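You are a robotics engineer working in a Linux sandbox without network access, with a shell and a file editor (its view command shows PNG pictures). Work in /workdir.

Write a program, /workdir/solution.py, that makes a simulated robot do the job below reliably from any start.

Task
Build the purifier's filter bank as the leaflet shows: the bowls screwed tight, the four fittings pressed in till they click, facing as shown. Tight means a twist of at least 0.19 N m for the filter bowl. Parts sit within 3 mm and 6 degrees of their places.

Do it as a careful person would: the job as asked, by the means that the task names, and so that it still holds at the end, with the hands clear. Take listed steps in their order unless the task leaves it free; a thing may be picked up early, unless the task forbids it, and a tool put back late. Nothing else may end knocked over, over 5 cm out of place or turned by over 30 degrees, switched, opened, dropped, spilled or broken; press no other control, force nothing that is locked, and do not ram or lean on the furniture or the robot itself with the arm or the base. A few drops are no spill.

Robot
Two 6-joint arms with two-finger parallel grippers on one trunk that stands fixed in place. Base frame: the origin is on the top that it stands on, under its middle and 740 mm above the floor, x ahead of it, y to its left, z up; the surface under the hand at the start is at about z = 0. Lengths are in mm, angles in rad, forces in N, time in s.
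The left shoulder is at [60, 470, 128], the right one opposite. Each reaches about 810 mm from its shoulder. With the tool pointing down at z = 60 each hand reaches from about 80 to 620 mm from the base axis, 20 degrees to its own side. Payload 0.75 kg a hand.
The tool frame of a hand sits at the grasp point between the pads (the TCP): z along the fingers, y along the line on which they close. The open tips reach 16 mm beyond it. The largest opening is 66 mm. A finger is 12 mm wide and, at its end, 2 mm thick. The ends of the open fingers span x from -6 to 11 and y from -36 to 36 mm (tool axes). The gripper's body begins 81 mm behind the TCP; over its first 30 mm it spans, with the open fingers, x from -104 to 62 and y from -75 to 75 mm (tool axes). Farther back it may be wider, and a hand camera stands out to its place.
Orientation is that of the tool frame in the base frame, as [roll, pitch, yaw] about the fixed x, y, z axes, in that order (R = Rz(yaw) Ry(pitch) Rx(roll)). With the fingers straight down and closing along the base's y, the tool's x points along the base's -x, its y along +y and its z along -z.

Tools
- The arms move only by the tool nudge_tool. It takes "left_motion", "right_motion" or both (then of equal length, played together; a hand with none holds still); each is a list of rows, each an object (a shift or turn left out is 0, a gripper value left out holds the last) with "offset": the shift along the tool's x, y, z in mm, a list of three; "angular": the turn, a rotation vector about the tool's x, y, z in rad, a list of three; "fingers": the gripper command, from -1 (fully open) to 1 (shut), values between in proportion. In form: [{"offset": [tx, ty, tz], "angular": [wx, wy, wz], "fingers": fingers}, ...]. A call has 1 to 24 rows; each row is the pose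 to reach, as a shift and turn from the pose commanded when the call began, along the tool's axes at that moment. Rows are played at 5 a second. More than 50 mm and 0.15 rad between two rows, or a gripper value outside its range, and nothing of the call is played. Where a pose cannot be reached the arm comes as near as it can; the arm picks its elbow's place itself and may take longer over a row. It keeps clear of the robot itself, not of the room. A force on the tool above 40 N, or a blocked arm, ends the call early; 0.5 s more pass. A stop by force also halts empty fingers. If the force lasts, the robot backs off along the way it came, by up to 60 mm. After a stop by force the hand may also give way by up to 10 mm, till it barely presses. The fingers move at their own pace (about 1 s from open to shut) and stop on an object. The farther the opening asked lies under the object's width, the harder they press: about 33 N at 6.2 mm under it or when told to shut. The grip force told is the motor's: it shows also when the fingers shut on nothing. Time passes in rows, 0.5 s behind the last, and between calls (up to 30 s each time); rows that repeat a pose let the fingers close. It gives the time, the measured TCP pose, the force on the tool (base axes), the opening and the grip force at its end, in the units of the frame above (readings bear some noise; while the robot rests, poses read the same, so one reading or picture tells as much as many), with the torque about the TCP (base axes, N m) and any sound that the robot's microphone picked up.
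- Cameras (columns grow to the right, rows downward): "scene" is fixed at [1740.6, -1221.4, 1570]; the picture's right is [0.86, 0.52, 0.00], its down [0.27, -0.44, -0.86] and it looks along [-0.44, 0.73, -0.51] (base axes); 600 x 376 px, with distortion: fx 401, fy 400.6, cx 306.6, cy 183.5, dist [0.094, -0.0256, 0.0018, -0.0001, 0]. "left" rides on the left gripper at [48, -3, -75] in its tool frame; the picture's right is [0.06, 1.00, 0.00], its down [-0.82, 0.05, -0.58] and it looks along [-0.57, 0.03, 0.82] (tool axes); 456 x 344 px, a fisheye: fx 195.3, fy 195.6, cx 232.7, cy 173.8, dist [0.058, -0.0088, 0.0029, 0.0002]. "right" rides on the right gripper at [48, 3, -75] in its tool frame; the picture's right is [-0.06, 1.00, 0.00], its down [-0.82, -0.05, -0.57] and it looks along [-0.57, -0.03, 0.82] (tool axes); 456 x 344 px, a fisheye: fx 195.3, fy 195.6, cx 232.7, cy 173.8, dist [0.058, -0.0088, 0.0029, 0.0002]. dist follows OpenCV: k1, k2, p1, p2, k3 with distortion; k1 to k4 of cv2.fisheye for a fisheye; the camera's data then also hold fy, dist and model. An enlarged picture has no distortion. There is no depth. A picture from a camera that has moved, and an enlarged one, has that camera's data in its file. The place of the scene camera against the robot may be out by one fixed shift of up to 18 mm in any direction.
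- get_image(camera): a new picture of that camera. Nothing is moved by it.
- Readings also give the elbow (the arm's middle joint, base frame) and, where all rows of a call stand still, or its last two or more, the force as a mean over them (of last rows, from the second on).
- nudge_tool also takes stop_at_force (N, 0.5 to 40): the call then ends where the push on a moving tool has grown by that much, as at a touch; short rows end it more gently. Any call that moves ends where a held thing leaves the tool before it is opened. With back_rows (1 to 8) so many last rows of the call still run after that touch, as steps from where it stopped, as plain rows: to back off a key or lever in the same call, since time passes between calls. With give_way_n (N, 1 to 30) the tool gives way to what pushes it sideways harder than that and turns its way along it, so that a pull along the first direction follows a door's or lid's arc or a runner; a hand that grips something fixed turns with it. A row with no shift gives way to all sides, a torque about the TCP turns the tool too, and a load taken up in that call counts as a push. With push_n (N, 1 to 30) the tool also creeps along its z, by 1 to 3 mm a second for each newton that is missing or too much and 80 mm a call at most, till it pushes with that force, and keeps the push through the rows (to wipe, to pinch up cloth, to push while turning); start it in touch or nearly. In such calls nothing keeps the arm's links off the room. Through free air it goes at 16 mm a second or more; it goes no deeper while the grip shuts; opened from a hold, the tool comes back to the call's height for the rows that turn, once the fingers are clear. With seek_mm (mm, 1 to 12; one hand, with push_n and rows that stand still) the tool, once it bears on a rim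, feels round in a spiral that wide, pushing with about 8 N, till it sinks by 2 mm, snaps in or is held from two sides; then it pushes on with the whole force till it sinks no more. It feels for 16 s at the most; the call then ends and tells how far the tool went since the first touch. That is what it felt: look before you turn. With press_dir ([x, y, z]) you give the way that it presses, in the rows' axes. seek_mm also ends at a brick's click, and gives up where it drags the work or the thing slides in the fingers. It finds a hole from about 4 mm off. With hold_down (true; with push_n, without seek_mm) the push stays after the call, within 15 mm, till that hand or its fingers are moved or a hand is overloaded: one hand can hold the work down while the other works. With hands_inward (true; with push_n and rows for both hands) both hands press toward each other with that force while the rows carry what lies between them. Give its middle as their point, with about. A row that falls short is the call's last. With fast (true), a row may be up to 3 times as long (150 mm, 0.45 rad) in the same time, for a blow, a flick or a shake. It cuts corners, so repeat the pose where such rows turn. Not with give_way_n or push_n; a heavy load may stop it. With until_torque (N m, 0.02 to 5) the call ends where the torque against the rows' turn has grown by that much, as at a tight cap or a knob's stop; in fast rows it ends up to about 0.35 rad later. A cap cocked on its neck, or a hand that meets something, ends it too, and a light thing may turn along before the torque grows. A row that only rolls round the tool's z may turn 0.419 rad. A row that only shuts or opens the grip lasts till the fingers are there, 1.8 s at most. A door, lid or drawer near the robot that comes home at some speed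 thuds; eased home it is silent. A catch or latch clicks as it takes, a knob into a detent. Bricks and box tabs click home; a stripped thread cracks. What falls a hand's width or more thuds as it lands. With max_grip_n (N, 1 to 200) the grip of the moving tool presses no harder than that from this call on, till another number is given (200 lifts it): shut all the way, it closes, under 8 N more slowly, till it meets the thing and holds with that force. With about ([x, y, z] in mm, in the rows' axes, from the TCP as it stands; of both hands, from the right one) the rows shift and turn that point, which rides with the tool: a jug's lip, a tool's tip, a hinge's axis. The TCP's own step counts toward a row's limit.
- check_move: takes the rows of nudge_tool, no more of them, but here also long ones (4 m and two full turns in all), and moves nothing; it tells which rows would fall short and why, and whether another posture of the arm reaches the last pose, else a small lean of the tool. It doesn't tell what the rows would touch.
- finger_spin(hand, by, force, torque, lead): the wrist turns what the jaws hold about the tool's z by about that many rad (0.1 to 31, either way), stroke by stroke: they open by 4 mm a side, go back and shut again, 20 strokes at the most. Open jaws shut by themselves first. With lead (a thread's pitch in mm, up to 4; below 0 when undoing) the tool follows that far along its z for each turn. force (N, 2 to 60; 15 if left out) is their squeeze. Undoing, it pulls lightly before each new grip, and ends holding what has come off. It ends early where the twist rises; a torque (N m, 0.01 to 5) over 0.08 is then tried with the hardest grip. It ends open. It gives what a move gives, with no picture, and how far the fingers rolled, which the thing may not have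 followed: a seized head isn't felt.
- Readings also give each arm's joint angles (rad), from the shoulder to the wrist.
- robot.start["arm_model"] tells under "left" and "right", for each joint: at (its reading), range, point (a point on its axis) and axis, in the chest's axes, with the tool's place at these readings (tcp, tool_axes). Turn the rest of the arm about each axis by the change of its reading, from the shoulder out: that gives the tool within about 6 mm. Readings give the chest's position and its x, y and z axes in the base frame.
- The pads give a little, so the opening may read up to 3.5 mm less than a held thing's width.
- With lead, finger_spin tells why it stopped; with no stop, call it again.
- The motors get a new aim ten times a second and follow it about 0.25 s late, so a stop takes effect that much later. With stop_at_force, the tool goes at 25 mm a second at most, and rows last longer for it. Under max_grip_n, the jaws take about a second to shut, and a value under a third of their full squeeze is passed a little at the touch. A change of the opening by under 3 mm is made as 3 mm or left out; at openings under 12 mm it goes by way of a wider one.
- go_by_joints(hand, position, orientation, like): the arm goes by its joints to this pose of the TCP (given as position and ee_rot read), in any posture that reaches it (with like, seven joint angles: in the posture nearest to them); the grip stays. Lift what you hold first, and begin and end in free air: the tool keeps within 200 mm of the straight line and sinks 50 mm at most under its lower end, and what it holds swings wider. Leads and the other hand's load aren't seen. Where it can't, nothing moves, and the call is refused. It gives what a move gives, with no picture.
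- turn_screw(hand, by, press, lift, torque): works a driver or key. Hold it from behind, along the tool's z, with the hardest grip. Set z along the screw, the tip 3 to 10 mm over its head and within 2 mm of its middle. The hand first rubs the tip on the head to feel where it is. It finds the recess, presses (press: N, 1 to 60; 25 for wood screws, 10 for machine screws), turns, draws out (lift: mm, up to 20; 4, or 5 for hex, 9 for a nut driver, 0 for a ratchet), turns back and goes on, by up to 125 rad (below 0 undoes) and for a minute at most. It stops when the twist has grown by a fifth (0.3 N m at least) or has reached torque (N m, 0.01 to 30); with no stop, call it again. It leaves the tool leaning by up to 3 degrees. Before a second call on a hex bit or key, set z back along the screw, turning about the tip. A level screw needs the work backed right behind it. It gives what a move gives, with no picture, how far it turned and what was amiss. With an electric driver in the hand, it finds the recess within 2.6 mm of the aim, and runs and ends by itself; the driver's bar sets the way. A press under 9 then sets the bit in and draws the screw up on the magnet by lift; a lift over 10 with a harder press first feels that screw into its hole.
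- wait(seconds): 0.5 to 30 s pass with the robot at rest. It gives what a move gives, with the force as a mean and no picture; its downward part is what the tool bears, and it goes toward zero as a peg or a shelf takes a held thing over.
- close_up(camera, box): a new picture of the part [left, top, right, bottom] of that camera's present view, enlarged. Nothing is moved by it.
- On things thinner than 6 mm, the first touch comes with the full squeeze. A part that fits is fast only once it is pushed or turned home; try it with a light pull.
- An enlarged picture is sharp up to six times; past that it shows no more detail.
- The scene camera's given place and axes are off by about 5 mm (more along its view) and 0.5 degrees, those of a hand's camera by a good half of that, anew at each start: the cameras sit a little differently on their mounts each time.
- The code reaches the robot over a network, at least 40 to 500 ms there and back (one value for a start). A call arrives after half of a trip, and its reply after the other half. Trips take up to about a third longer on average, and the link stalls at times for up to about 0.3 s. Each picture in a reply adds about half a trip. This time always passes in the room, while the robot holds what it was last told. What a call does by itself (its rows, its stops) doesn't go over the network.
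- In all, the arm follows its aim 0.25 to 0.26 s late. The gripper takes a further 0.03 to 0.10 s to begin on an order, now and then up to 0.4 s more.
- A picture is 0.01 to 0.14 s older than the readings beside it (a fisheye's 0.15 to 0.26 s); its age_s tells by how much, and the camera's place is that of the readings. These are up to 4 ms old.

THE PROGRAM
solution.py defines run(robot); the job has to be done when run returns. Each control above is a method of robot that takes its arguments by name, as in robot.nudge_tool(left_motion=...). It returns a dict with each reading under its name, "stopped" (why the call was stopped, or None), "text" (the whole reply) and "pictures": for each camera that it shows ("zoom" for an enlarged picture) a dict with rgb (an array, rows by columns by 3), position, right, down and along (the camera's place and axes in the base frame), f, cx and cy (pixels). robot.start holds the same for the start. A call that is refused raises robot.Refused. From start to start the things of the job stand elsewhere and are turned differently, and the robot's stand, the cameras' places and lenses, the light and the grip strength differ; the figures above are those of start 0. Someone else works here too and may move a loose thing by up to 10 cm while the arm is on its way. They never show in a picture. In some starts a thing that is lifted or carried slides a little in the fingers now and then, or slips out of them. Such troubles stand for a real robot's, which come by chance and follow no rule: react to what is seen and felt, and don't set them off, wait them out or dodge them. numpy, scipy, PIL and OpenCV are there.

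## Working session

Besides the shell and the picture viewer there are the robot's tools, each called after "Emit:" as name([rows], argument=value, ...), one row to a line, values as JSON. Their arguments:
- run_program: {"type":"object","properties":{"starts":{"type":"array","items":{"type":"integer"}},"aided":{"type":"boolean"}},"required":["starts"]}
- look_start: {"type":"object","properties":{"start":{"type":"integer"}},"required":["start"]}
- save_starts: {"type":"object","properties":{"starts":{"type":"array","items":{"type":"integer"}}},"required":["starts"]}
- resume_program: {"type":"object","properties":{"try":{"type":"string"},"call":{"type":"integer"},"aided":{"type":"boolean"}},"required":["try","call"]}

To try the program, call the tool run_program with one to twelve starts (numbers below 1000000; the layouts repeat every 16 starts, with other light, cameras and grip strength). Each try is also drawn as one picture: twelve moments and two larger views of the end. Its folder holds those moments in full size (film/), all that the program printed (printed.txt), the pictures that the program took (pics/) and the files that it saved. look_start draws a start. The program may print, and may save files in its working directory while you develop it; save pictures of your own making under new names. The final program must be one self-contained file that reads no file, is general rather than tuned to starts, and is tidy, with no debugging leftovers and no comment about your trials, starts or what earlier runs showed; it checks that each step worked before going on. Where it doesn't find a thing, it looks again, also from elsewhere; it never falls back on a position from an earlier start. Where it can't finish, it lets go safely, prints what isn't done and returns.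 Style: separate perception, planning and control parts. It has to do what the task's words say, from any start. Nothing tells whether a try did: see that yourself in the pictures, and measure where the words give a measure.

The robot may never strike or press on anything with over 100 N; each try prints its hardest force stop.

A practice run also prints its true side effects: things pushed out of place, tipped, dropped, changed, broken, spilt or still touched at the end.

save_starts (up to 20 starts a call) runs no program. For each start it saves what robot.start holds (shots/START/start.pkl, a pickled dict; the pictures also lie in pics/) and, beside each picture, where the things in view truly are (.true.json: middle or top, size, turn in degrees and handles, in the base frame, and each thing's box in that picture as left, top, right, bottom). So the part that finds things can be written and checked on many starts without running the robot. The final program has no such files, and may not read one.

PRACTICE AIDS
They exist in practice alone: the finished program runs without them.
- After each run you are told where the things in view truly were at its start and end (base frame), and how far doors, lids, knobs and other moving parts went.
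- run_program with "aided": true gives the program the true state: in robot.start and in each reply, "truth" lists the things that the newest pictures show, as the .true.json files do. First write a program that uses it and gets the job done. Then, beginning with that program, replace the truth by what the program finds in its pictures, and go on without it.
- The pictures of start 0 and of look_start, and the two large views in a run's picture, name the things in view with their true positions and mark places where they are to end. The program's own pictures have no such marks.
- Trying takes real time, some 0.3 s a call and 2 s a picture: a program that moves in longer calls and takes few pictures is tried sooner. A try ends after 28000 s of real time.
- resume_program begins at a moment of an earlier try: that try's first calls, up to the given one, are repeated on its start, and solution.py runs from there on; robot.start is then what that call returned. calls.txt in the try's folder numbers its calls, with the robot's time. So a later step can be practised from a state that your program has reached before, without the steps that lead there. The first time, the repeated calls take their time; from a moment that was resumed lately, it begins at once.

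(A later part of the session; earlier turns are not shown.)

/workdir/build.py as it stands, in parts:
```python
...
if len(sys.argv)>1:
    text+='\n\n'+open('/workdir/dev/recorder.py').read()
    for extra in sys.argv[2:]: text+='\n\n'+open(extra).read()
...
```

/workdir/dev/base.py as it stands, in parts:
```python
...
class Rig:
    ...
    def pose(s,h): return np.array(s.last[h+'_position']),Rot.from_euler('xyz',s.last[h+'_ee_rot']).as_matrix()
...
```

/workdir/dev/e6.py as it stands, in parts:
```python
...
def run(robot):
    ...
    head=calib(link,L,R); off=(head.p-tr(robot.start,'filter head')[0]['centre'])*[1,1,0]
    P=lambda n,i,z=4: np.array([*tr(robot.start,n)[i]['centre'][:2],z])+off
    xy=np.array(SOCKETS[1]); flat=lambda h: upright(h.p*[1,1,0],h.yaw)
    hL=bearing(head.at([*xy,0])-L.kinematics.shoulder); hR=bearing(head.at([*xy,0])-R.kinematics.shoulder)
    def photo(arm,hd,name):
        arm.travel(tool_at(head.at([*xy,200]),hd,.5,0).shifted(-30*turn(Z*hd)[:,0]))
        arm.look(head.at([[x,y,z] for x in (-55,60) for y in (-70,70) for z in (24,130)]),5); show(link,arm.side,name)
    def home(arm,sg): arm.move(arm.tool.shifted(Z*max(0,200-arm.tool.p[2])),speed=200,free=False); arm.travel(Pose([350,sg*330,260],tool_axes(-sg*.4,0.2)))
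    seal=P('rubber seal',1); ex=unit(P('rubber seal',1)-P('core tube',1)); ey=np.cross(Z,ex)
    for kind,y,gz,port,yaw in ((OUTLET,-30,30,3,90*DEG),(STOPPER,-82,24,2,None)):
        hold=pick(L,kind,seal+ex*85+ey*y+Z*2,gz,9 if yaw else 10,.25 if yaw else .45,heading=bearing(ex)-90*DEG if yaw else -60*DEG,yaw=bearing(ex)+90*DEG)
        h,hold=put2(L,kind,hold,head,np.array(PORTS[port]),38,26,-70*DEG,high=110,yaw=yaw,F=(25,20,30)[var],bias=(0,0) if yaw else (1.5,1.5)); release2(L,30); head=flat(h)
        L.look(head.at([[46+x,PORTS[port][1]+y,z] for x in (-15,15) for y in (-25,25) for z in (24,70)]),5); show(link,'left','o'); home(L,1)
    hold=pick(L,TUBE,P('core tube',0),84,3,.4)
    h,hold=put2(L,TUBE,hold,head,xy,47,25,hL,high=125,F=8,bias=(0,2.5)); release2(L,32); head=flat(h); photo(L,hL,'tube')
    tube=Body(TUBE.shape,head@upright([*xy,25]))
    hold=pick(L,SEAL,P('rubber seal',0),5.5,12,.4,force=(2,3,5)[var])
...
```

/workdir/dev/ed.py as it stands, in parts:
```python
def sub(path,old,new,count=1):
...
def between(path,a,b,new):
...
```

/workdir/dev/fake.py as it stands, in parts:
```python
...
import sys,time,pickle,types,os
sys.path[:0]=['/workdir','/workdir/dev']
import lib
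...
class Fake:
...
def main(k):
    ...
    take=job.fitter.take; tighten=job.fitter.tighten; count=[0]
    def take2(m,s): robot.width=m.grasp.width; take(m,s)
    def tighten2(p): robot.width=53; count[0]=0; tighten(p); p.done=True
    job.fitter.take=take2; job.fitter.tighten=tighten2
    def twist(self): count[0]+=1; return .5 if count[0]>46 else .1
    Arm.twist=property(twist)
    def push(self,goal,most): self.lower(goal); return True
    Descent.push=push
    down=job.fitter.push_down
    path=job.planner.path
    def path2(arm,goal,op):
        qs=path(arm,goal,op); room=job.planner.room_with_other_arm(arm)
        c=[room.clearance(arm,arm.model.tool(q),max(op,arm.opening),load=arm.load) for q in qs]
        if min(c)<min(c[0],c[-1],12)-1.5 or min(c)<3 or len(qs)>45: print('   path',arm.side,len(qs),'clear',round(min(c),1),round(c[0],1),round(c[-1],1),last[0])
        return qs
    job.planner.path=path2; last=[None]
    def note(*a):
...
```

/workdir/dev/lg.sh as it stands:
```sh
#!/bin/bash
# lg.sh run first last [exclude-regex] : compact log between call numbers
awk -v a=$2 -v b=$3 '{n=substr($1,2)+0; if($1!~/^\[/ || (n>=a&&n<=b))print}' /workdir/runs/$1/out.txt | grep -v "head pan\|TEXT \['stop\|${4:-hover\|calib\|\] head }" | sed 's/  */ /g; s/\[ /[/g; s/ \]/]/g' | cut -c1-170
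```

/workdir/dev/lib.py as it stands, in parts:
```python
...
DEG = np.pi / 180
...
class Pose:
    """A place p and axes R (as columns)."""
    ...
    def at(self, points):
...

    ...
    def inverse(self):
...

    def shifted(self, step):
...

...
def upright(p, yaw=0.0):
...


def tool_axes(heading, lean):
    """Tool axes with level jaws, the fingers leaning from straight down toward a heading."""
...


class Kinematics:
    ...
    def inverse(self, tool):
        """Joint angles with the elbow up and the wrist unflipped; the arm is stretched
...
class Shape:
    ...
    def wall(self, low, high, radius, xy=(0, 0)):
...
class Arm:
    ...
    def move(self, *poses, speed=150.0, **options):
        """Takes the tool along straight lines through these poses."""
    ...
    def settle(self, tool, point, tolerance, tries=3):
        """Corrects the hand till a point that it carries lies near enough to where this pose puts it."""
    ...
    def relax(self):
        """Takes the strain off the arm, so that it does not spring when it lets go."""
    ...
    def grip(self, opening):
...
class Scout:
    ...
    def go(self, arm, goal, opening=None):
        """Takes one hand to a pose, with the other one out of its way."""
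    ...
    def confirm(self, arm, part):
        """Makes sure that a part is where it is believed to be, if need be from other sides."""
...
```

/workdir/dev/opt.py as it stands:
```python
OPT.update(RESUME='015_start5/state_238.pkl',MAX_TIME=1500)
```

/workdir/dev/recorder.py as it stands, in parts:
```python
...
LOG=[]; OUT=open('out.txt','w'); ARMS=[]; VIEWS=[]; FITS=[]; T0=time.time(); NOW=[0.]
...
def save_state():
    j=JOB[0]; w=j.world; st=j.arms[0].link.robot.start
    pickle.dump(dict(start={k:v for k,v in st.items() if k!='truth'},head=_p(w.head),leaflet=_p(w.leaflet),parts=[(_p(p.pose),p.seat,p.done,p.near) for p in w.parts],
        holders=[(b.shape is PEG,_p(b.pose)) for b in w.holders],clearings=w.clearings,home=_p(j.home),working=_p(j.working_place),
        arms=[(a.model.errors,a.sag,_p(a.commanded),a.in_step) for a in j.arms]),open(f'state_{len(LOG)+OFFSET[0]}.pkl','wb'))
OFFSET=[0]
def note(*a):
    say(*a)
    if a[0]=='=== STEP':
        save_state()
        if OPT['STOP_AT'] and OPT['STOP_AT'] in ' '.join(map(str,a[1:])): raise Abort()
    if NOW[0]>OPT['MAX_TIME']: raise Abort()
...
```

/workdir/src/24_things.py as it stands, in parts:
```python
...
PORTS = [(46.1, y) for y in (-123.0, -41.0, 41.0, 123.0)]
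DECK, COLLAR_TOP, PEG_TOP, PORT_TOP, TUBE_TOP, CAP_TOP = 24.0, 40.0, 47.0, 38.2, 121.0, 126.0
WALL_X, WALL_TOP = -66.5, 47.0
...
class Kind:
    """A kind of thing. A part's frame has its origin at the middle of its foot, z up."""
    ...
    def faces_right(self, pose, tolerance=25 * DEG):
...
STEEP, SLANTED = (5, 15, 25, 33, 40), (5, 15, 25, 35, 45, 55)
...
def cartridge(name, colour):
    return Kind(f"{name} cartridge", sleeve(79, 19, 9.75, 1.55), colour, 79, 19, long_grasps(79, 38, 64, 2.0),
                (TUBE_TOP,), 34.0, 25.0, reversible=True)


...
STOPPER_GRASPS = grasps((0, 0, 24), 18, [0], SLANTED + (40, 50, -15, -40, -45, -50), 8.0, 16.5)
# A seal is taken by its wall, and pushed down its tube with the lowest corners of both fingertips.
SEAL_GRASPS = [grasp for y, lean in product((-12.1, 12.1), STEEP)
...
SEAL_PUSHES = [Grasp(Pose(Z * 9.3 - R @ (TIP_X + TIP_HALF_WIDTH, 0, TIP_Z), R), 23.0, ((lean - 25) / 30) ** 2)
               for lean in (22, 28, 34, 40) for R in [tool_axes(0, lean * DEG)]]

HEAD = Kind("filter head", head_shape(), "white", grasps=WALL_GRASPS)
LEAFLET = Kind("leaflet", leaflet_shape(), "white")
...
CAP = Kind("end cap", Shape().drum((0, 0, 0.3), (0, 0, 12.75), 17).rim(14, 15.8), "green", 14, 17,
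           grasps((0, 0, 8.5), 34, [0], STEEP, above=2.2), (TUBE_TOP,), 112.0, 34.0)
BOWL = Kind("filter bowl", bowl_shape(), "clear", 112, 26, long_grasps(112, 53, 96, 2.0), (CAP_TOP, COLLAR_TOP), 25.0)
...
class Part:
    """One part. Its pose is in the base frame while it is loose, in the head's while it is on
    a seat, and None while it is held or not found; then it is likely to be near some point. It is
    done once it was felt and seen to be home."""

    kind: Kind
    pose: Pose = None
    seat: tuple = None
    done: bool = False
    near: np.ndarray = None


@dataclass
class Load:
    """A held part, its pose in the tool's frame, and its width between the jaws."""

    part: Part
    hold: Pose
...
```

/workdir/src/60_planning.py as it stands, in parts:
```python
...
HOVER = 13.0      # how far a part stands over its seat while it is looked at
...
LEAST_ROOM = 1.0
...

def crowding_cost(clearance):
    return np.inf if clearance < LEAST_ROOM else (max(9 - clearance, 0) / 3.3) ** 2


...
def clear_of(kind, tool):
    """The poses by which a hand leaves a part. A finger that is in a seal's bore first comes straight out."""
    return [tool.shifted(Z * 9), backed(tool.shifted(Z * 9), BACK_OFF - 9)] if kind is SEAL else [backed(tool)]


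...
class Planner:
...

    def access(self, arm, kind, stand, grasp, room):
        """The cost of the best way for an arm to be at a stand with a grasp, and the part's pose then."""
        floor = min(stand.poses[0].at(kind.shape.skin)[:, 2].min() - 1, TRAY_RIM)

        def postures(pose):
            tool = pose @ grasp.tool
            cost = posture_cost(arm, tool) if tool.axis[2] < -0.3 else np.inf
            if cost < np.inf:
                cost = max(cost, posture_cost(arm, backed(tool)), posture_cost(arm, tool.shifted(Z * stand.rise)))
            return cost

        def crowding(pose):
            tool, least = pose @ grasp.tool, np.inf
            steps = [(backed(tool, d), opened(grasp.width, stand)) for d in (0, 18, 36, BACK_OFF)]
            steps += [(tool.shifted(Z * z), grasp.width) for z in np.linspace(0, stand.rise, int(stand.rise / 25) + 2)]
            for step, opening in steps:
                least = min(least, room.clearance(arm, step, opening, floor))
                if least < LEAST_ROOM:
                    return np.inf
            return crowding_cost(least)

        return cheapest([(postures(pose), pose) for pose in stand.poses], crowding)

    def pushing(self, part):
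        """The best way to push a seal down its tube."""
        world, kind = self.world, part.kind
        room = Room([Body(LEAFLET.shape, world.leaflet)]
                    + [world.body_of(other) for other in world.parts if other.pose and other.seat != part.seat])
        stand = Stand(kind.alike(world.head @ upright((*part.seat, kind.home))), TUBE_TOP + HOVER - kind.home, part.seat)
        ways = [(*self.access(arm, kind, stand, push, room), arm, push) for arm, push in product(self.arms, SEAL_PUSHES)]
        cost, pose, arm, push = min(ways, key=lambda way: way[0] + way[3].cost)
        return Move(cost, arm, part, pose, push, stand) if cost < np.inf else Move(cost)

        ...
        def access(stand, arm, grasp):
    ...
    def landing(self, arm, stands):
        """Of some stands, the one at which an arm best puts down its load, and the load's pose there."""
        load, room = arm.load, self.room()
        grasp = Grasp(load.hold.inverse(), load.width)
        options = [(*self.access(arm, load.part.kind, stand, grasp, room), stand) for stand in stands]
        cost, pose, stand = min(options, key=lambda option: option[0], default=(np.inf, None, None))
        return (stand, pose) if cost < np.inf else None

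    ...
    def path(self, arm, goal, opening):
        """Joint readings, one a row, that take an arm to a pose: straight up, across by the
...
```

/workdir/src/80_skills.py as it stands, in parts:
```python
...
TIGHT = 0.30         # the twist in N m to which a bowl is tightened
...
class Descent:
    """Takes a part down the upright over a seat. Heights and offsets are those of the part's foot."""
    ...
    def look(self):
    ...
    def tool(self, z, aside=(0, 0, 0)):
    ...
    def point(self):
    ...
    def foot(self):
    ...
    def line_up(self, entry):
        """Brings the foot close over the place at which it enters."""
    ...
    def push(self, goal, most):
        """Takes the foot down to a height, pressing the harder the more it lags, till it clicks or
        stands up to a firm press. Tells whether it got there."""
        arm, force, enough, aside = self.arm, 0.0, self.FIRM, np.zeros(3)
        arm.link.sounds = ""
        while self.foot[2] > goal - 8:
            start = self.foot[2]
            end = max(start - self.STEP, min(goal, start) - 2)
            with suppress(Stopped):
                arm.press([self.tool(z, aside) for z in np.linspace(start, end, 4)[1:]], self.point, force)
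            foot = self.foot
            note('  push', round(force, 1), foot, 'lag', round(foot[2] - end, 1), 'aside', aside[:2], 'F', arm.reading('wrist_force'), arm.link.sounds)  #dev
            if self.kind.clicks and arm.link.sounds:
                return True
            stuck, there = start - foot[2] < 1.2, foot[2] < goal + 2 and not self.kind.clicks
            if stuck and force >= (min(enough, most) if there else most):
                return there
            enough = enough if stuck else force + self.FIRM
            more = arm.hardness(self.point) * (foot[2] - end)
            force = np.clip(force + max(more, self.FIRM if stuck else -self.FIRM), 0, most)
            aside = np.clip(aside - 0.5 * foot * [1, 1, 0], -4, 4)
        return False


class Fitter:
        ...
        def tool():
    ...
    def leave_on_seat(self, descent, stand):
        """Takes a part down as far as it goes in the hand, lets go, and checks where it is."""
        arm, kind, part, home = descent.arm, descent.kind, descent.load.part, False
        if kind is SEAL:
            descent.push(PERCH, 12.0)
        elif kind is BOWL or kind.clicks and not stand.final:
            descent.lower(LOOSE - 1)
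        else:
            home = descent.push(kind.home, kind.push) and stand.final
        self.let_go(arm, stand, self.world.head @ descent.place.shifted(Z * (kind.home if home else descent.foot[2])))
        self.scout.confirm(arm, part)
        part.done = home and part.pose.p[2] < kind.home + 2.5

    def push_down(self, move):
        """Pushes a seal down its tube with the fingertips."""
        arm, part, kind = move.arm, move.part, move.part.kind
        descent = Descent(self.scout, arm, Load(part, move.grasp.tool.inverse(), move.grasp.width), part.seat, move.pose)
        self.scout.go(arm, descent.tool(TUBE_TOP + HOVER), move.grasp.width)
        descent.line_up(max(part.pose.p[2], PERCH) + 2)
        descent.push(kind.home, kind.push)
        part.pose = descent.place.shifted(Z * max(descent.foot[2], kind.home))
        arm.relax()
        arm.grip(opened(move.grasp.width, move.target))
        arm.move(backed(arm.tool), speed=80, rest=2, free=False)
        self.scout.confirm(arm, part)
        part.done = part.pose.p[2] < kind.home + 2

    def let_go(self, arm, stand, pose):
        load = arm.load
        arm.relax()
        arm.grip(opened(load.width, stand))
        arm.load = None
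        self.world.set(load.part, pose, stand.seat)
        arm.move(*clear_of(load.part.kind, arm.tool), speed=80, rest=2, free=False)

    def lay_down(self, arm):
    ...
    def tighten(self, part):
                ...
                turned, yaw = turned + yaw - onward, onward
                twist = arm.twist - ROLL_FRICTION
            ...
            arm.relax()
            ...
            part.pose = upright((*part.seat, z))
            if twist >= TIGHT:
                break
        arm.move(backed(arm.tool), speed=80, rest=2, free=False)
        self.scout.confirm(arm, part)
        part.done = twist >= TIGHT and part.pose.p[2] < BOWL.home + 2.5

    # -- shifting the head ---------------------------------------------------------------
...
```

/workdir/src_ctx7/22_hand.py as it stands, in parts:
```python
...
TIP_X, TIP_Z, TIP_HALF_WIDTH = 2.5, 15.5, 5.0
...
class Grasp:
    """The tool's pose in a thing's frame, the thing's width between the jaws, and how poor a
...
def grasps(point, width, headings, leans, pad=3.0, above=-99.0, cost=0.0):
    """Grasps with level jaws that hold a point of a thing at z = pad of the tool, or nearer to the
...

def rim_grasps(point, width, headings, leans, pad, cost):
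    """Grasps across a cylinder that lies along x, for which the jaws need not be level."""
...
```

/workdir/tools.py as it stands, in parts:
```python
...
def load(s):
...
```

```bash
cd /workdir; dev/lg.sh 018_start5 15 480 "hover\|calib\|\] head \|\] load\|at grasp" | cut -c1-150
```

```text
[19 388s] push 0.0 [0.6 -0. 120.5] lag 5.0 aside [0. 0.] F [5.3, -7.7, 3.4] 
[20 389s] push 1.5 [2. -0.3 118.4] lag 2.9 aside [-0.3 0.] F [1.9, -4.2, 12.0] 
[21 391s] push 2.4 [-0.3 -0.2 118.1] lag 2.6 aside [-1.3 0.2] F [2.9, -6.9, 8.8] 
[22 392s] push 8.4 [-0.4 0. 118.1] lag 2.6 aside [-1.2 0.3] F [0.9, -1.5, 18.1] 
[27 397s] seated rubber seal 8 187 0.94 [0.1 0.6 117.3] [-0.3 1.3] yaw -60.0 match 0.66
[27 397s] TRIAL vertical z 117.30173468427961
[36 413s] step 0.0 [1.1 0.5 116.9] lag 2.8 a [0. 0.] F [2.4, 3.4, 10.1]
[37 414s] step 1.7 [0.8 0.1 113.5] lag 3.6 a [-0.5 -0.2] F [1.6, 2.7, 12.8]
[38 416s] step 3.9 [0.7 -0. 113.] lag 6.5 a [-0.9 -0.3] F [1.3, 0.2, 12.6]
[39 416s] SNAP vertical 11 179 0.93 ring [0.3 1.6 113.5] tilt [-0.7 -0.4] hand tilt [-0.5 -0.4] open 22.7 [[[411.0, -112.0, 118.0], 15.0, 1, [113.0, 1
[40 418s] step 7.8 [-0.2 -0.6 106.8] lag 0.8 a [-1.3 -0.2] F [1.5, 1.2, 12.8]
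[41 419s] step 8.3 [-0.2 -0.6 98.2] lag -1.6 a [-1.2 0.1] F [1.1, 0.6, 12.0]
[42 421s] step 7.3 [0.2 0.1 92.7] lag 1.5 a [-1.1 0.4] F [1.1, 1.2, 12.3]
[43 421s] SNAP vertical 12 103 0.83 ring [-0.4 1.6 92.5] tilt [2.7 2.6] hand tilt [-0.1 0.] open 22.7 [[[410.0, -112.0, 97.0], 15.0, 0, [93.0, 102.0]]
[44 423s] step 8.2 [-0.4 -0.6 83.7] lag -2.0 a [-1.2 0.3] F [-0.9, -1.1, 10.3]
[45 423s] SNAP vertical 13 123 0.93 ring [-1. 1.2 84.1] tilt [-0.6 0.3] hand tilt [-0. 0.2] open 22.7 [[[410.0, -113.0, 88.0], 15.0, 0, [83.0, 92.0]]]
[50 427s] seated rubber seal 15 125 0.93 [-0.7 0.6 82.9] [-0.1 0.4] yaw 0.0 match 0.39
[50 427s] TRIAL outer grip z 82.91959573698169
[58 439s] grip 30.8 32.6
[59 440s] step 0.0 [2.2 0.1 81.7] lag 6.5 a [0. 0.] F [-1.7, -0.7, 7.4]
[60 442s] step 3.6 [2. 1. 80.4] lag 5.7 a [-1.1 -0.1] F [0.7, 0.8, 11.4]
[61 443s] step 6.8 [0.4 0.7 74.8] lag 1.4 a [-2.1 -0.5] F [0.6, -0.2, 14.0]
[62 443s] SNAP outer grip 18 85 0.91 ring [1.8 1.2 76.1] tilt [-1.3 -3.] hand tilt [-0.7 -0.2] open 30.8 [[[411.0, -112.0, 81.0], 15.0, 3, [76.0, 87.0
[63 445s] step 7.6 [1.1 0.4 74.7] lag 6.9 a [-2.3 -0.9] F [-1.6, 0.0, 19.4]
[64 446s] step 11.4 [0.8 0.4 73.8] lag 6.1 a [-2.8 -1.1] F [0.1, 2.0, 22.7]
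[65 448s] step 14.8 [-2.3 -1.8 61.8] lag -5.0 a [-3.2 -1.3] F [2.7, 3.6, 15.1]
[66 448s] SNAP outer grip 19 110 0.87 ring [-0.7 -1.2 62.7] tilt [0.5 -1.2] hand tilt [-0. 0.2] open 30.8 [[[410.0, -115.0, 68.0], 14.0, 2, [63.0, 73.
[67 450s] step 12.0 [-1.4 -0.8 50.5] lag -4.3 a [-2.1 -0.4] F [2.5, 2.2, 14.3]
[68 450s] SNAP outer grip 20 99 0.83 ring [0.1 -0.2 51.9] tilt [0.9 -1.2] hand tilt [0.3 0.3] open 30.8 [[[410.0, -114.0, 57.0], 14.0, 2, [52.0, 62.0]
[73 454s] seated rubber seal 22 119 0.94 [-0. -0.6 51.8] [1. -0.5] yaw 20.0 match 0.36
[73 454s] TRIAL corner back z 51.825967888987165
[81 465s] step 0.0 [1.3 0.6 51.9] lag 4.7 a [0. 0.] F [-1.7, 0.0, 8.0]
[82 466s] step 2.7 [0.6 0.5 49.3] lag 4.4 a [-0.6 -0.3] F [0.0, 0.7, 9.6]
[83 468s] step 5.1 [0.9 0.7 47.7] lag 5.4 a [-1. -0.5] F [-2.2, -0.9, 16.3]
[84 468s] SNAP corner back 25 115 0.82 ring [2. -0. 48.3] tilt [-7.5 -2.4] hand tilt [-0.7 -0.2] open 22.7 [[[412.0, -113.0, 53.0], 15.0, 11, [45.0, 6
[85 470s] step 8.2 [1.8 0.6 46.8] lag 6.1 a [-1.4 -0.9] F [0.0, 0.5, 18.5]
[86 472s] step 11.7 [0.3 0.5 41.9] lag 2.1 a [-2.3 -1.2] F [0.1, 3.9, 17.7]
[87 473s] step 12.8 [0.4 0.3 41.5] lag 6.6 a [-2.4 -1.4] F [-0.5, 0.5, 22.0]
[88 473s] SNAP corner back 26 118 0.83 ring [2.2 -0.3 41.8] tilt [-8.7 -2.3] hand tilt [-1. -0.3] open 22.7 [[[412.0, -114.0, 47.0], 14.0, 13, [39.0, 
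[89 475s] step 16.6 [0.9 0.2 39.8] lag 5.3 a [-2.7 -1.6] F [1.4, 3.6, 24.0]
[90 476s] step 19.6 [-0.1 0.1 36.8] lag 4.0 a [-3.1 -1.7] F [2.8, 3.4, 27.1]
[91 478s] step 21.9 [-0.6 -0.2 34.8] lag 5.0 a [-3.1 -1.7] F [0.2, 1.4, 27.0]
[92 478s] SNAP corner back 27 131 0.81 ring [1.5 -0.7 34.9] tilt [-10.2 -3.] hand tilt [-1. -0.4] open 22.7 [[[411.0, -114.0, 41.0], 14.0, 14, [32.0, 
[93 480s] step 22.0 [-0.4 -0. 34.3] lag 6.5 a [-2.8 -1.6] F [1.4, 2.3, 30.1]
[94 480s] SNAP corner back 28 131 0.79 ring [1.5 -0.8 34.2] tilt [-9.1 -3.] hand tilt [-0.9 -0.4] open 22.7 [[[411.0, -114.0, 39.0], 15.0, 11, [31.0, 
[99 484s] seated rubber seal 30 119 0.49 [-0.3 0.5 39.5] [0.1 -0.1] yaw 20.0 match 0.19
[99 484s] TRIAL lean 8 z 39.54653707788018
[107 497s] step 0.0 [0.5 -0.5 35.] lag 0.1 a [0. 0.] F [0.7, 0.4, 1.4]
[108 499s] step 0.0 [1.2 0.3 32.1] lag 4.1 a [-0.2 0.3] F [-0.4, -0.1, 8.8]
[109 500s] step 2.5 [1.4 0.6 30.9] lag 5.8 a [-0.8 0.1] F [-0.9, -1.3, 12.3]
[110 500s] SNAP lean 8 33 124 0.91 ring [1.4 1. 31.8] tilt [-8.4 -0.6] hand tilt [-0.8 -0.4] open 22.7 [[[411.0, -113.0, 36.0], 15.0, 8, [29.0, 43.0]]
[111 502s] step 6.0 [0.7 0. 27.4] lag 3.5 a [-1.5 -0.2] F [1.6, 1.7, 12.7]
[112 502s] SNAP lean 8 34 128 0.75 ring [0.9 0.6 26.7] tilt [-4.4 1.7] hand tilt [-0.5 -0.2] open 22.7 [[[410.0, -113.0, 32.0], 15.0, 8, [25.0, 39.0]]
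[117 507s] seated rubber seal 36 122 0.7 [-0.1 0.6 27.7] [-1.3 0.3] yaw 0.0 match 0.38
[117 507s] real time 383 cpu 12 pictures 37
```

```bash
cd /workdir; cat > /tmp/e4.py <<'EOF'
import sys; sys.path.insert(0,'/workdir/dev')
from ed import *
between('24_things.py','# A seal is taken by its wall','HEAD = Kind(','''# A seal is carried by its wall. It is tight on its tube: it is slid down by its rim, which
# keeps it square, and if need be pressed home with the fingertips.
SEAL_GRASPS = [grasp for y, lean in product((-12.1, 12.1), STEEP)
               for grasp in grasps((0.11 * lean, y, 7), 7.8, [0], [lean], above=4.3)]
SEAL_SLIDES, SEAL_PRESSES = corner_grasps((-1.5, 0, 3.2), 32), corner_grasps((0.8, 0, 9.3), 23)

''')
sub('22_hand.py','''def rim_grasps(''','''def corner_grasps(point, width):
    """Leaning grasps in which the lowest corners of the fingertips lie beside a point."""
    return [Grasp(Pose(point - R @ (TIP_X + TIP_HALF_WIDTH, 0, TIP_Z), R), width, (lean / 25) ** 2)
            for lean in (10, 16, 22, 28, 34, 40) for R in [tool_axes(0, lean * DEG)]]


def rim_grasps(''')
sub('24_things.py','(TUBE_TOP,), 112.0, 34.0)','(TUBE_TOP,), 113.3, 25.0)')
sub('24_things.py','(TUBE_TOP,), 34.0, 25.0, reversible','(TUBE_TOP,), 34.3, 25.0, reversible')
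sub('24_things.py','47.0, 38.2, 121.0, 126.0','47.0, 38.2, 121.0, 127.0')
sub('60_planning.py','''        ways = [(*self.access(arm, kind, stand, push, room), arm, push) for arm, push in product(self.arms, SEAL_PUSHES)]''','''        pushes = SEAL_SLIDES if part.pose.p[2] > kind.home + 7 else SEAL_PRESSES
        ways = [(*self.access(arm, kind, stand, push, room), arm, push) for arm, push in product(self.arms, pushes)]''')
between('80_skills.py','    def push_down','    def let_go','''    def push_down(self, move):
        """Takes a seal down its tube, by its rim or with the fingertips on it."""
        arm, part, kind, width = move.arm, move.part, move.part.kind, move.grasp.width
        descent, z = Descent(self.scout, arm, Load(part, move.grasp.tool.inverse(), width), part.seat, move.pose), part.pose.p[2]
        by_rim = move.grasp in SEAL_SLIDES
        self.scout.go(arm, descent.tool(TUBE_TOP + HOVER + 4), width + 8 * by_rim)
        descent.look()
        descent.line_up(z + 3 * by_rim)
        if by_rim:
            arm.move(descent.tool(z), speed=30)
            arm.settle(descent.tool(z), descent.frame.at(Z * z), 0.9)
            arm.grip(0)
            note('  gripped', arm.opening, descent.foot - Z * z)  #dev
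        descent.push(kind.home + 2 * by_rim, kind.push)
        part.pose = descent.place.shifted(Z * max(descent.foot[2], kind.home))
        arm.relax()
        arm.grip(width + 3)
        arm.move(*clear_of(kind, arm.tool), speed=80, rest=2, free=False)
        self.scout.confirm(arm, part)
        part.done = part.pose.p[2] < kind.home + 1.3

''')
sub('60_planning.py','A finger that is in a seal\'s bore first comes straight out.','From a seal, the fingers first go straight up.')
s=open('/workdir/dev/recorder.py').read()
s=s.replace("""    if a[0]=='=== STEP':
        save_state()
""","""    if a[0] in ('MOVE','PUSH','stroke'): save_state()
    if a[0]=='=== STEP':
        save_state()
""")
s=s.replace("open(f'state_{len(LOG)+OFFSET[0]}.pkl','wb'))","open(f'state_{len(LOG)+OFFSET[0]}.pkl','wb'))")
open('/workdir/dev/recorder.py','w').write(s)
EOF
python3 /tmp/e4.py; echo "OPT.update(RESUME='015_start5/state_238.pkl',STOP_AT='cartridge')" > dev/opt.py; python3 build.py dev dev/opt.py
export OMP_NUM_THREADS=1 OPENBLAS_NUM_THREADS=1
sed -i 's/    down=job.fitter.push_down/    down=job.fitter.push_down\n    def down2(m): robot.width=32; down(m); m.part.done=True; m.part.pose=upright((*m.part.seat,25))\n    job.fitter.push_down=down2/' dev/fake.py
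(python3 dev/fake.py 5v 0v 1v 2v 3v 6v > /tmp/f1.txt 2>&1 &  python3 dev/fake.py 7v 9v 11v 13v 14v 15v > /tmp/f2.txt 2>&1; wait); cat /tmp/f1.txt /tmp/f2.txt | grep "PUSH\|sim\|GIVE\|Error" | sed "s/('rubber seal', //; s/hd.lean//; s/calls.*//; s/) PUSH//" | tr '\n' ' ' | sed 's/sim [0-9]* /\n/g'
```

```text
-82.0 0.0 right  [50, 10] 0.0 0.4 right  [60, 16] 82.0 0.2 left  [-50, 10] 5 
 -82.0 0.0 right  [41, 10] 0.0 0.2 right  [61, 16] 82.0 0.2 left  [-49, 10] 0 
 -82.0 0.0 right  [50, 10] 0.0 0.2 left  [-60, 16] 82.0 0.0 left  [-50, 10] 1 
 -82.0 0.0 right  [50, 10] 0.0 0.2 left  [-60, 16] 82.0 0.0 left  [-50, 10] 2 
 -82.0 0.0 right  [50, 10] 0.0 0.2 right  [60, 16] 82.0 0.0 left  [-50, 16] 3 
 -82.0 0.0 right  [50, 10] 0.0 0.4 left  [-60, 16] 82.0 0.0 left  [-50, 10] 6 
 -82.0 0.0 right  [50, 10] 0.0 0.4 left  [-60, 16] 82.0 0.0 left  [-50, 10] 7 
 -82.0 0.1 right  [50, 10] 0.0 0.3 left  [-60, 16] 82.0 0.0 left  [-50, 10] 9 
 -82.0 0.0 right  [50, 10] 0.0 0.3 left  [-60, 16] 82.0 0.0 left  [-50, 10] 11 
 -82.0 0.0 right  [50, 16] 0.0 0.6 left  [-60, 16] 82.0 0.0 left  [-50, 10] 13 
 -82.0 0.0 right  [52, 10] 0.0 0.4 right  [52, 10] 82.0 0.0 left  [-48, 10] 14 
 -82.0 0.0 right  [50, 10] 0.0 0.2 left  [-60, 16] 82.0 0.0 left  [-50, 10] 15 
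 
```

Emit:
resume_program(try="015_start5", call=238, aided=true)

```text
start 5: the program ran to its end; ended at 637 s after 203 calls; force stops 0; side effects: none; picture: runs/019_start5/film.png
truly, at the start (base frame, mm): filter head middle [461.0, -27.0, 24.0], turned 101.0 degrees; core tube middle [435.0, 218.0, 52.0], turned 86.0 degrees; rubber seal middle [515.0, 212.0, 9.0], turned 86.0 degrees; sediment cartridge middle [522.0, -255.0, 44.0], turned 90.0 degrees; end cap middle [600.0, -415.0, 11.0], turned 90.0 degrees; core tube middle [441.0, 298.0, 52.0], turned 86.0 degrees; rubber seal middle [521.0, 292.0, 9.0], turned 86.0 degrees; carbon cartridge middle [522.0, -415.0, 44.0], turned 90.0 degrees; end cap middle [600.0, -335.0, 11.0], turned 90.0 degrees; core tube middle [447.0, 378.0, 52.0], turned 86.0 degrees; rubber seal middle [527.0, 372.0, 9.0], turned 86.0 degrees; mineral cartridge middle [522.0, -335.0, 44.0], turned 90.0 degrees; end cap middle [600.0, -255.0, 11.0], turned 90.0 degrees; filter bowl middle [452.0, -431.0, 60.0], turned -104.0 degrees; filter bowl middle [435.0, -335.0, 60.0], turned 90.0 degrees; filter bowl middle [435.0, -255.0, 60.0], turned 90.0 degrees
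truly, at the end (base frame, mm): filter head middle [428.0, -31.0, 24.0], turned 91.0 degrees; core tube middle [411.0, -113.0, 73.0], turned -14.0 degrees; rubber seal middle [411.0, -113.0, 30.0], turned 15.0 degrees; sediment cartridge middle [522.0, -255.0, 44.0], turned 90.0 degrees; end cap middle [600.0, -415.0, 11.0], turned 90.0 degrees; core tube middle [410.0, -31.0, 73.0], turned 22.0 degrees; rubber seal middle [410.0, -31.0, 30.0], turned 22.0 degrees; carbon cartridge middle [522.0, -415.0, 44.0], turned 90.0 degrees; end cap middle [600.0, -335.0, 11.0], turned 90.0 degrees; core tube middle [410.0, 51.0, 73.0], turned 59.0 degrees; rubber seal middle [410.0, 51.0, 30.0], turned 59.0 degrees; mineral cartridge middle [522.0, -335.0, 44.0], turned 90.0 degrees; end cap middle [600.0, -255.0, 11.0], turned 90.0 degrees; filter bowl middle [452.0, -431.0, 60.0], turned -104.0 degrees; filter bowl middle [435.0, -335.0, 60.0], turned 90.0 degrees; filter bowl middle [435.0, -255.0, 60.0], turned 90.0 degrees
```

```bash
cd /workdir; dev/lg.sh 019_start5 0 480 "hover\|calib\|\] head \|\] load\|at grasp\|loose\|STEP" | sed 's/aside/a/; s/rubber seal/seal/' | cut -c1-120
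```

```text
[1 361s] MOVE 3.3 left [517. 211. 4.] -> (-17.0, -82.0) hd/lean [10, 40]
[8 375s] gripped 5.9 32.7 [0.7 -0.5 0.1]
[21 390s] push 0.0 [1.8 -0.5 118.9] lag 3.4 a [0. 0.] F [2.2, -3.5, 5.9] 
[22 392s] push 1.1 [-0.6 -0.2 118.9] lag 3.4 a [-0.9 0.2] F [5.1, -7.1, 1.8] 
[23 393s] push 7.1 [-0.1 0.1 118.7] lag 3.2 a [-0.6 0.3] F [-2.8, 3.9, 9.7] 
[28 397s] seated seal 8 177 0.93 [-0.1 -0.2 117.9] [0.4 -0.1] yaw -60.0 match 0.68
[28 397s] PUSH 0.0 right hd/lean [40, 10]
[38 415s] gripped 26.6 [-0.4 0.6 0.5]
[39 416s] push 0.0 [3. 0.2 114.6] lag 11.2 a [0. 0.] F [0.8, 1.0, 11.9] 
[40 418s] push 6.4 [0.3 -0.2 101.1] lag 1.5 a [-1.5 -0.1] F [1.5, 1.4, 12.1] 
[41 419s] push 7.3 [-0.7 0.2 87.] lag 0.9 a [-1.6 -0.] F [1.5, 0.9, 11.8] 
[42 421s] push 7.8 [-0.5 0.6 72.4] lag 0.4 a [-1.3 -0.1] F [1.6, 1.4, 11.9] 
[43 422s] push 8.1 [-0.2 0.3 57.] lag -0.4 a [-1. -0.4] F [1.3, 2.8, 11.5] 
[44 424s] push 7.8 [-0.3 0.4 42.] lag 0.1 a [-0.9 -0.6] F [1.1, 1.5, 10.8] 
[45 425s] push 7.9 [0.2 0.4 27.] lag -0.0 a [-0.8 -0.8] F [0.3, 1.0, 12.4] 
[46 426s] push 7.9 [0.1 0.3 26.5] lag 1.5 a [-0.9 -0.9] F [-3.5, -0.6, 16.9] 
[47 428s] push 13.9 [0.2 0.2 26.1] lag 1.6 a [-1. -1.1] F [-1.5, -0.7, 27.2] 
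[48 430s] push 19.9 [0.2 0.2 26.1] lag 2.0 a [-1.1 -1.2] F [-1.6, -0.2, 30.9] 
[53 434s] seated seal 12 126 0.94 [0.1 0.6 25.5] [1.3 1.2] yaw 40.0 match 0.39
[53 434s] MOVE 1.2 left [524. 291. 4.] -> (-17.0, 0.0) hd/lean [10, 33]
[61 451s] gripped 6.5 32.9 [0.9 0.1 -0.4]
[74 466s] push 0.0 [2. -0.2 119.5] lag 4.0 a [0. 0.] F [1.5, -1.5, 5.8] 
[75 467s] push 1.5 [1.4 -0.2 118.6] lag 3.1 a [-1. 0.1] F [-0.4, 1.9, 6.9] 
[76 469s] push 7.5 [1.4 -0.3 118.3] lag 2.8 a [-1.7 0.2] F [1.7, -4.3, 17.6] 
[81 473s] seated seal 21 181 0.97 [-0.3 -0.3 118.1] [-0.5 0.3] yaw -50.0 match 0.67
[81 473s] PUSH 0.4 right hd/lean [60, 16]
[92 491s] gripped 26.5 [0. 0.3 0.3]
[93 493s] push 0.0 [2.6 -0.2 114.6] lag 11.2 a [0. 0.] F [1.9, 1.8, 10.4] 
[94 494s] push 5.2 [-1.5 1. 101.5] lag 1.9 a [-1.3 0.1] F [0.8, 1.8, 10.1] 
[95 496s] push 6.1 [-0.2 0.3 87.2] lag 0.7 a [-0.6 -0.4] F [1.2, 2.6, 9.9] 
[96 497s] push 6.4 [-0.2 0.2 72.4] lag 0.2 a [-0.5 -0.5] F [1.2, 2.1, 8.7] 
[97 499s] push 6.5 [-0.3 0.2 57.9] lag 0.5 a [-0.4 -0.6] F [1.1, 1.9, 9.8] 
[98 500s] push 6.7 [-0.1 -0.1 42.6] lag -0.3 a [-0.2 -0.7] F [1.0, 1.9, 10.0] 
[99 502s] push 6.6 [-0.4 -0.1 27.1] lag -0.4 a [-0.2 -0.7] F [2.2, 1.8, 9.8] 
[100 503s] push 6.4 [0.2 -0.2 26.3] lag 1.3 a [0. -0.6] F [-2.1, -3.0, 18.7] 
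[101 505s] push 12.4 [0.3 -0.2 26.3] lag 2.0 a [-0.1 -0.5] F [-1.4, -2.3, 22.8] 
[102 506s] push 18.4 [0.3 -0.3 26.2] lag 1.9 a [-0.2 -0.4] F [-1.2, -1.6, 31.3] 
[107 511s] seated seal 25 124 0.94 [-0.2 0.5 26.4] [1.4 1.9] yaw 60.0 match 0.39
[107 511s] PUSH 0.3 right hd/lean [60, 16]
[116 525s] push 0.0 [0.5 -0.1 24.9] lag 1.9 a [0. 0.] F [-0.3, -1.2, 11.5] 
[117 526s] push 0.9 [0. 0. 25.2] lag 2.3 a [-0.2 0.1] F [-2.3, -1.8, 2.0] 
[118 528s] push 6.9 [0. -0.1 24.9] lag 1.9 a [-0.3 0.1] F [-3.6, -5.2, 12.6] 
[123 532s] seated seal 29 113 0.95 [0.1 0.8 24.9] [-0.1 -0.3] yaw 60.0 match 0.4
[123 532s] MOVE 0.5 left [531. 371. 4.] -> (-17.0, 82.0) hd/lean [-10, 15]
[135 552s] PRINT While fitting the seal: the rubber seal is not where it should be.
[139 558s] found seal 1 [((0.76), ([480., 318., 4.]), (1.0))]
[139 558s] MOVE 0.5 left [480. 318. 4.] -> (-17.0, 82.0) hd/lean [-10, 15]
[146 568s] gripped 7.4 32.8 [-0. -0.6 -1.]
[157 580s] push 0.0 [2.3 0.7 117.9] lag 2.4 a [0. 0.] F [3.4, -2.1, 12.4] 
[158 582s] push 1.2 [-0.8 0.3 118.1] lag 2.6 a [-1.1 -0.4] F [4.9, -5.5, 3.5] 
[159 583s] push 7.2 [-0.3 0.7 118.] lag 2.5 a [-0.7 -0.5] F [-1.5, 3.9, 12.5] 
[164 588s] seated seal 46 174 0.97 [0.6 1. 118.] [-0.2 0.1] yaw -40.0 match 0.66
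[164 588s] PUSH 0.0 left hd/lean [-50, 16]
[174 599s] gripped 26.5 [-0.3 0. -0.5]
[175 600s] push 0.0 [4.2 -0.8 114.7] lag 12.2 a [0. 0.] F [1.3, -0.5, 11.6] 
[176 602s] push 5.9 [0.4 -0.2 102.6] lag 2.9 a [-2.1 0.4] F [1.6, -2.2, 11.6] 
[177 603s] push 7.3 [-0.6 0.1 88.1] lag 0.5 a [-2.3 0.5] F [1.5, -2.1, 10.3] 
[178 605s] push 7.6 [-0.4 0. 72.3] lag -0.8 a [-2. 0.5] F [1.3, -2.2, 11.0] 
[179 606s] push 7.2 [0.1 -0.1 57.] lag -0.4 a [-1.8 0.5] F [1.8, -2.0, 12.1] 
[180 608s] push 7.0 [0.3 0.5 43.1] lag 1.1 a [-1.8 0.5] F [0.8, -1.1, 11.0] 
[181 609s] push 7.6 [-0.5 0.4 27.4] lag -0.7 a [-2. 0.3] F [0.4, -1.2, 12.2] 
[182 611s] push 7.2 [-0.4 0.3 27.] lag 2.0 a [-1.7 0.1] F [-1.6, 1.9, 16.5] 
[183 612s] push 13.2 [-0.2 0.4 27.] lag 2.0 a [-1.5 -0.1] F [-1.4, 1.4, 27.9] 
[184 614s] push 19.2 [-0.2 0.4 27.] lag 2.0 a [-1.4 -0.3] F [-0.4, 2.5, 33.1] 
[189 618s] seated seal 50 130 0.92 [0.4 1.3 27.7] [1.2 -1.7] yaw -50.0 match 0.4
[189 618s] PUSH 0.0 left hd/lean [-50, 16]
[196 629s] push 0.0 [2.3 -0.2 27.5] lag 4.5 a [0. 0.] F [-2.6, 3.4, 11.4] 
[197 630s] push 2.2 [1.8 -0.2 26.5] lag 3.5 a [-1.2 0.1] F [2.6, -3.0, 11.2] 
[198 632s] push 8.2 [0.5 -0.2 25.3] lag 2.3 a [-2.1 0.2] F [1.7, -1.5, 20.3] 
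[203 636s] seated seal 54 121 0.98 [1.1 0.6 25.] [-0.1 0.4] yaw -50.0 match 0.41
[203 636s] ABORTED
[203 636s] real time 683 cpu 22 pictures 55
```

```bash
cd /workdir; cat > /tmp/e5.py <<'EOF'
import sys; sys.path.insert(0,'/workdir/dev')
from ed import *
sub('80_skills.py','if stuck and force >= (min(enough, most) if there else most):','if stuck and force > (min(enough, most) if there else most) - 1:')
sub('24_things.py','grasps((0, 0, 8.5), 34, [0], STEEP, above=2.2)','grasps((0, 0, 9), 34, [0], STEEP, above=3.5)')
sub('60_planning.py','''def crowding_cost(clearance):
    return np.inf if clearance < LEAST_ROOM else (max(9 - clearance, 0) / 3.3) ** 2''','''def crowding_cost(clearance, least=LEAST_ROOM):
    return np.inf if clearance < least else (max(9 - clearance, 0) / 3.3) ** 2''')
sub('60_planning.py','def access(self, arm, kind, stand, grasp, room):','def access(self, arm, kind, stand, grasp, room, least_room=LEAST_ROOM):')
sub('60_planning.py','''                if least < LEAST_ROOM:
                    return np.inf
            return crowding_cost(least)''','''                if least < least_room:
                    break
            return crowding_cost(least, least_room)''')
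sub('60_planning.py','self.access(arm, load.part.kind, stand, grasp, room), stand)','self.access(arm, load.part.kind, stand, grasp, room, -1.0), stand)')
sub('80_skills.py','''        part.done = home and part.pose.p[2] < kind.home + 2.5
''','''        if home:
            part.accept(2.5)
''')
sub('80_skills.py','''        part.done = part.pose.p[2] < kind.home + 1.3
''','''        part.accept(1.3)
''')
sub('80_skills.py','''        part.done = twist >= TIGHT and part.pose.p[2] < BOWL.home + 2.5
''','''        if twist >= TIGHT:
            part.accept(2.5)
''')
sub('24_things.py','''    near: np.ndarray = None
''','''    near: np.ndarray = None

    def accept(self, tolerance):
        """Counts it as done if it faces the right way and is no more than so far over its home."""
        self.done = self.pose.p[2] < self.kind.home + tolerance and self.kind.faces_right(self.pose, 4 * DEG)
        if self.done:
            self.pose = upright((*self.seat, self.kind.home), self.pose.yaw)
''')
EOF
python3 /tmp/e5.py; ls runs/019_start5/*.pkl | tail -3; echo "OPT.update(RESUME='019_start5/state_441.pkl',MAX_TIME=1700)" > dev/opt.py; python3 build.py dev dev/opt.py; dev/lg.sh 016_start5 348 376 "calib\|\] head \|at grasp" | grep "load\|hover" | cut -c1-120
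```

```text
runs/019_start5/state_402.pkl
runs/019_start5/state_427.pkl
runs/019_start5/state_441.pkl
[357 842s] load sediment cartridge 78 127 0.8 [0.2 0.8 -0. 0.2 -0.1 0.1] match 0.59
[359 846s] load sediment cartridge 79 127 0.77 [1.4 -0.3 -1. 0.2 0.6 -0.1] match 0.42
[362 848s] load sediment cartridge 81 126 0.7 [-0. -0.2 0. 0.2 -0. -0.1] match 0.41
[364 850s] hover 7 [-0.4 0.2 7.2]
[365 851s] hover 4 [0.1 -0.2 4.1]
[372 863s] load sediment cartridge 83 126 0.68 [0.5 0. 0.2 0.1 1.2 0.] match 0.5
[374 865s] hover 7 [-0.2 -0.7 5.4]
[375 866s] hover 4 [0.5 -0.2 2.8]
```

Emit:
resume_program(try="019_start5", call=441, aided=true)

```text
start 5: the program ran to its end; ended at 1630 s after 687 calls; force stops 0; side effects: none; picture: runs/020_start5/film.png
truly, at the start (base frame, mm): filter head middle [461.0, -27.0, 24.0], turned 101.0 degrees; core tube middle [435.0, 218.0, 52.0], turned 86.0 degrees; rubber seal middle [515.0, 212.0, 9.0], turned 86.0 degrees; sediment cartridge middle [522.0, -255.0, 44.0], turned 90.0 degrees; end cap middle [600.0, -415.0, 11.0], turned 90.0 degrees; core tube middle [441.0, 298.0, 52.0], turned 86.0 degrees; rubber seal middle [521.0, 292.0, 9.0], turned 86.0 degrees; carbon cartridge middle [522.0, -415.0, 44.0], turned 90.0 degrees; end cap middle [600.0, -335.0, 11.0], turned 90.0 degrees; core tube middle [447.0, 378.0, 52.0], turned 86.0 degrees; rubber seal middle [527.0, 372.0, 9.0], turned 86.0 degrees; mineral cartridge middle [522.0, -335.0, 44.0], turned 90.0 degrees; end cap middle [600.0, -255.0, 11.0], turned 90.0 degrees; filter bowl middle [452.0, -431.0, 60.0], turned -104.0 degrees; filter bowl middle [435.0, -335.0, 60.0], turned 90.0 degrees; filter bowl middle [435.0, -255.0, 60.0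], turned 90.0 degrees
truly, at the end (base frame, mm): filter head middle [413.0, -34.0, 24.0], turned 78.0 degrees; core tube middle [379.0, -110.0, 73.0], turned -23.0 degrees; rubber seal middle [379.0, -110.0, 30.0], turned 6.0 degrees; sediment cartridge middle [380.0, -110.0, 73.0], turned 99.0 degrees; end cap middle [379.0, -110.0, 120.0], turned 108.0 degrees; core tube middle [395.0, -30.0, 73.0], turned 9.0 degrees; rubber seal middle [396.0, -30.0, 30.0], turned 9.0 degrees; carbon cartridge middle [396.0, -30.0, 74.0], turned -112.0 degrees; end cap middle [395.0, -30.0, 120.0], turned 118.0 degrees; core tube middle [411.0, 50.0, 73.0], turned 45.0 degrees; mineral cartridge middle [411.0, 50.0, 74.0], turned 16.0 degrees; end cap middle [412.0, 51.0, 120.0], turned 83.0 degrees; filter bowl middle [379.0, -111.0, 81.0], turned 109.0 degrees; filter bowl middle [395.0, -30.0, 81.0], turned -73.0 degrees; filter bowl middle [412.0, 50.0, 81.0], turned -48.0 degrees; inlet elbow middle [431.0, -171.0, 45.0], turned 78.0 degrees
Giving up: there is no way to get the red stopper to its seat.
Not done: red stopper (port 3).
```

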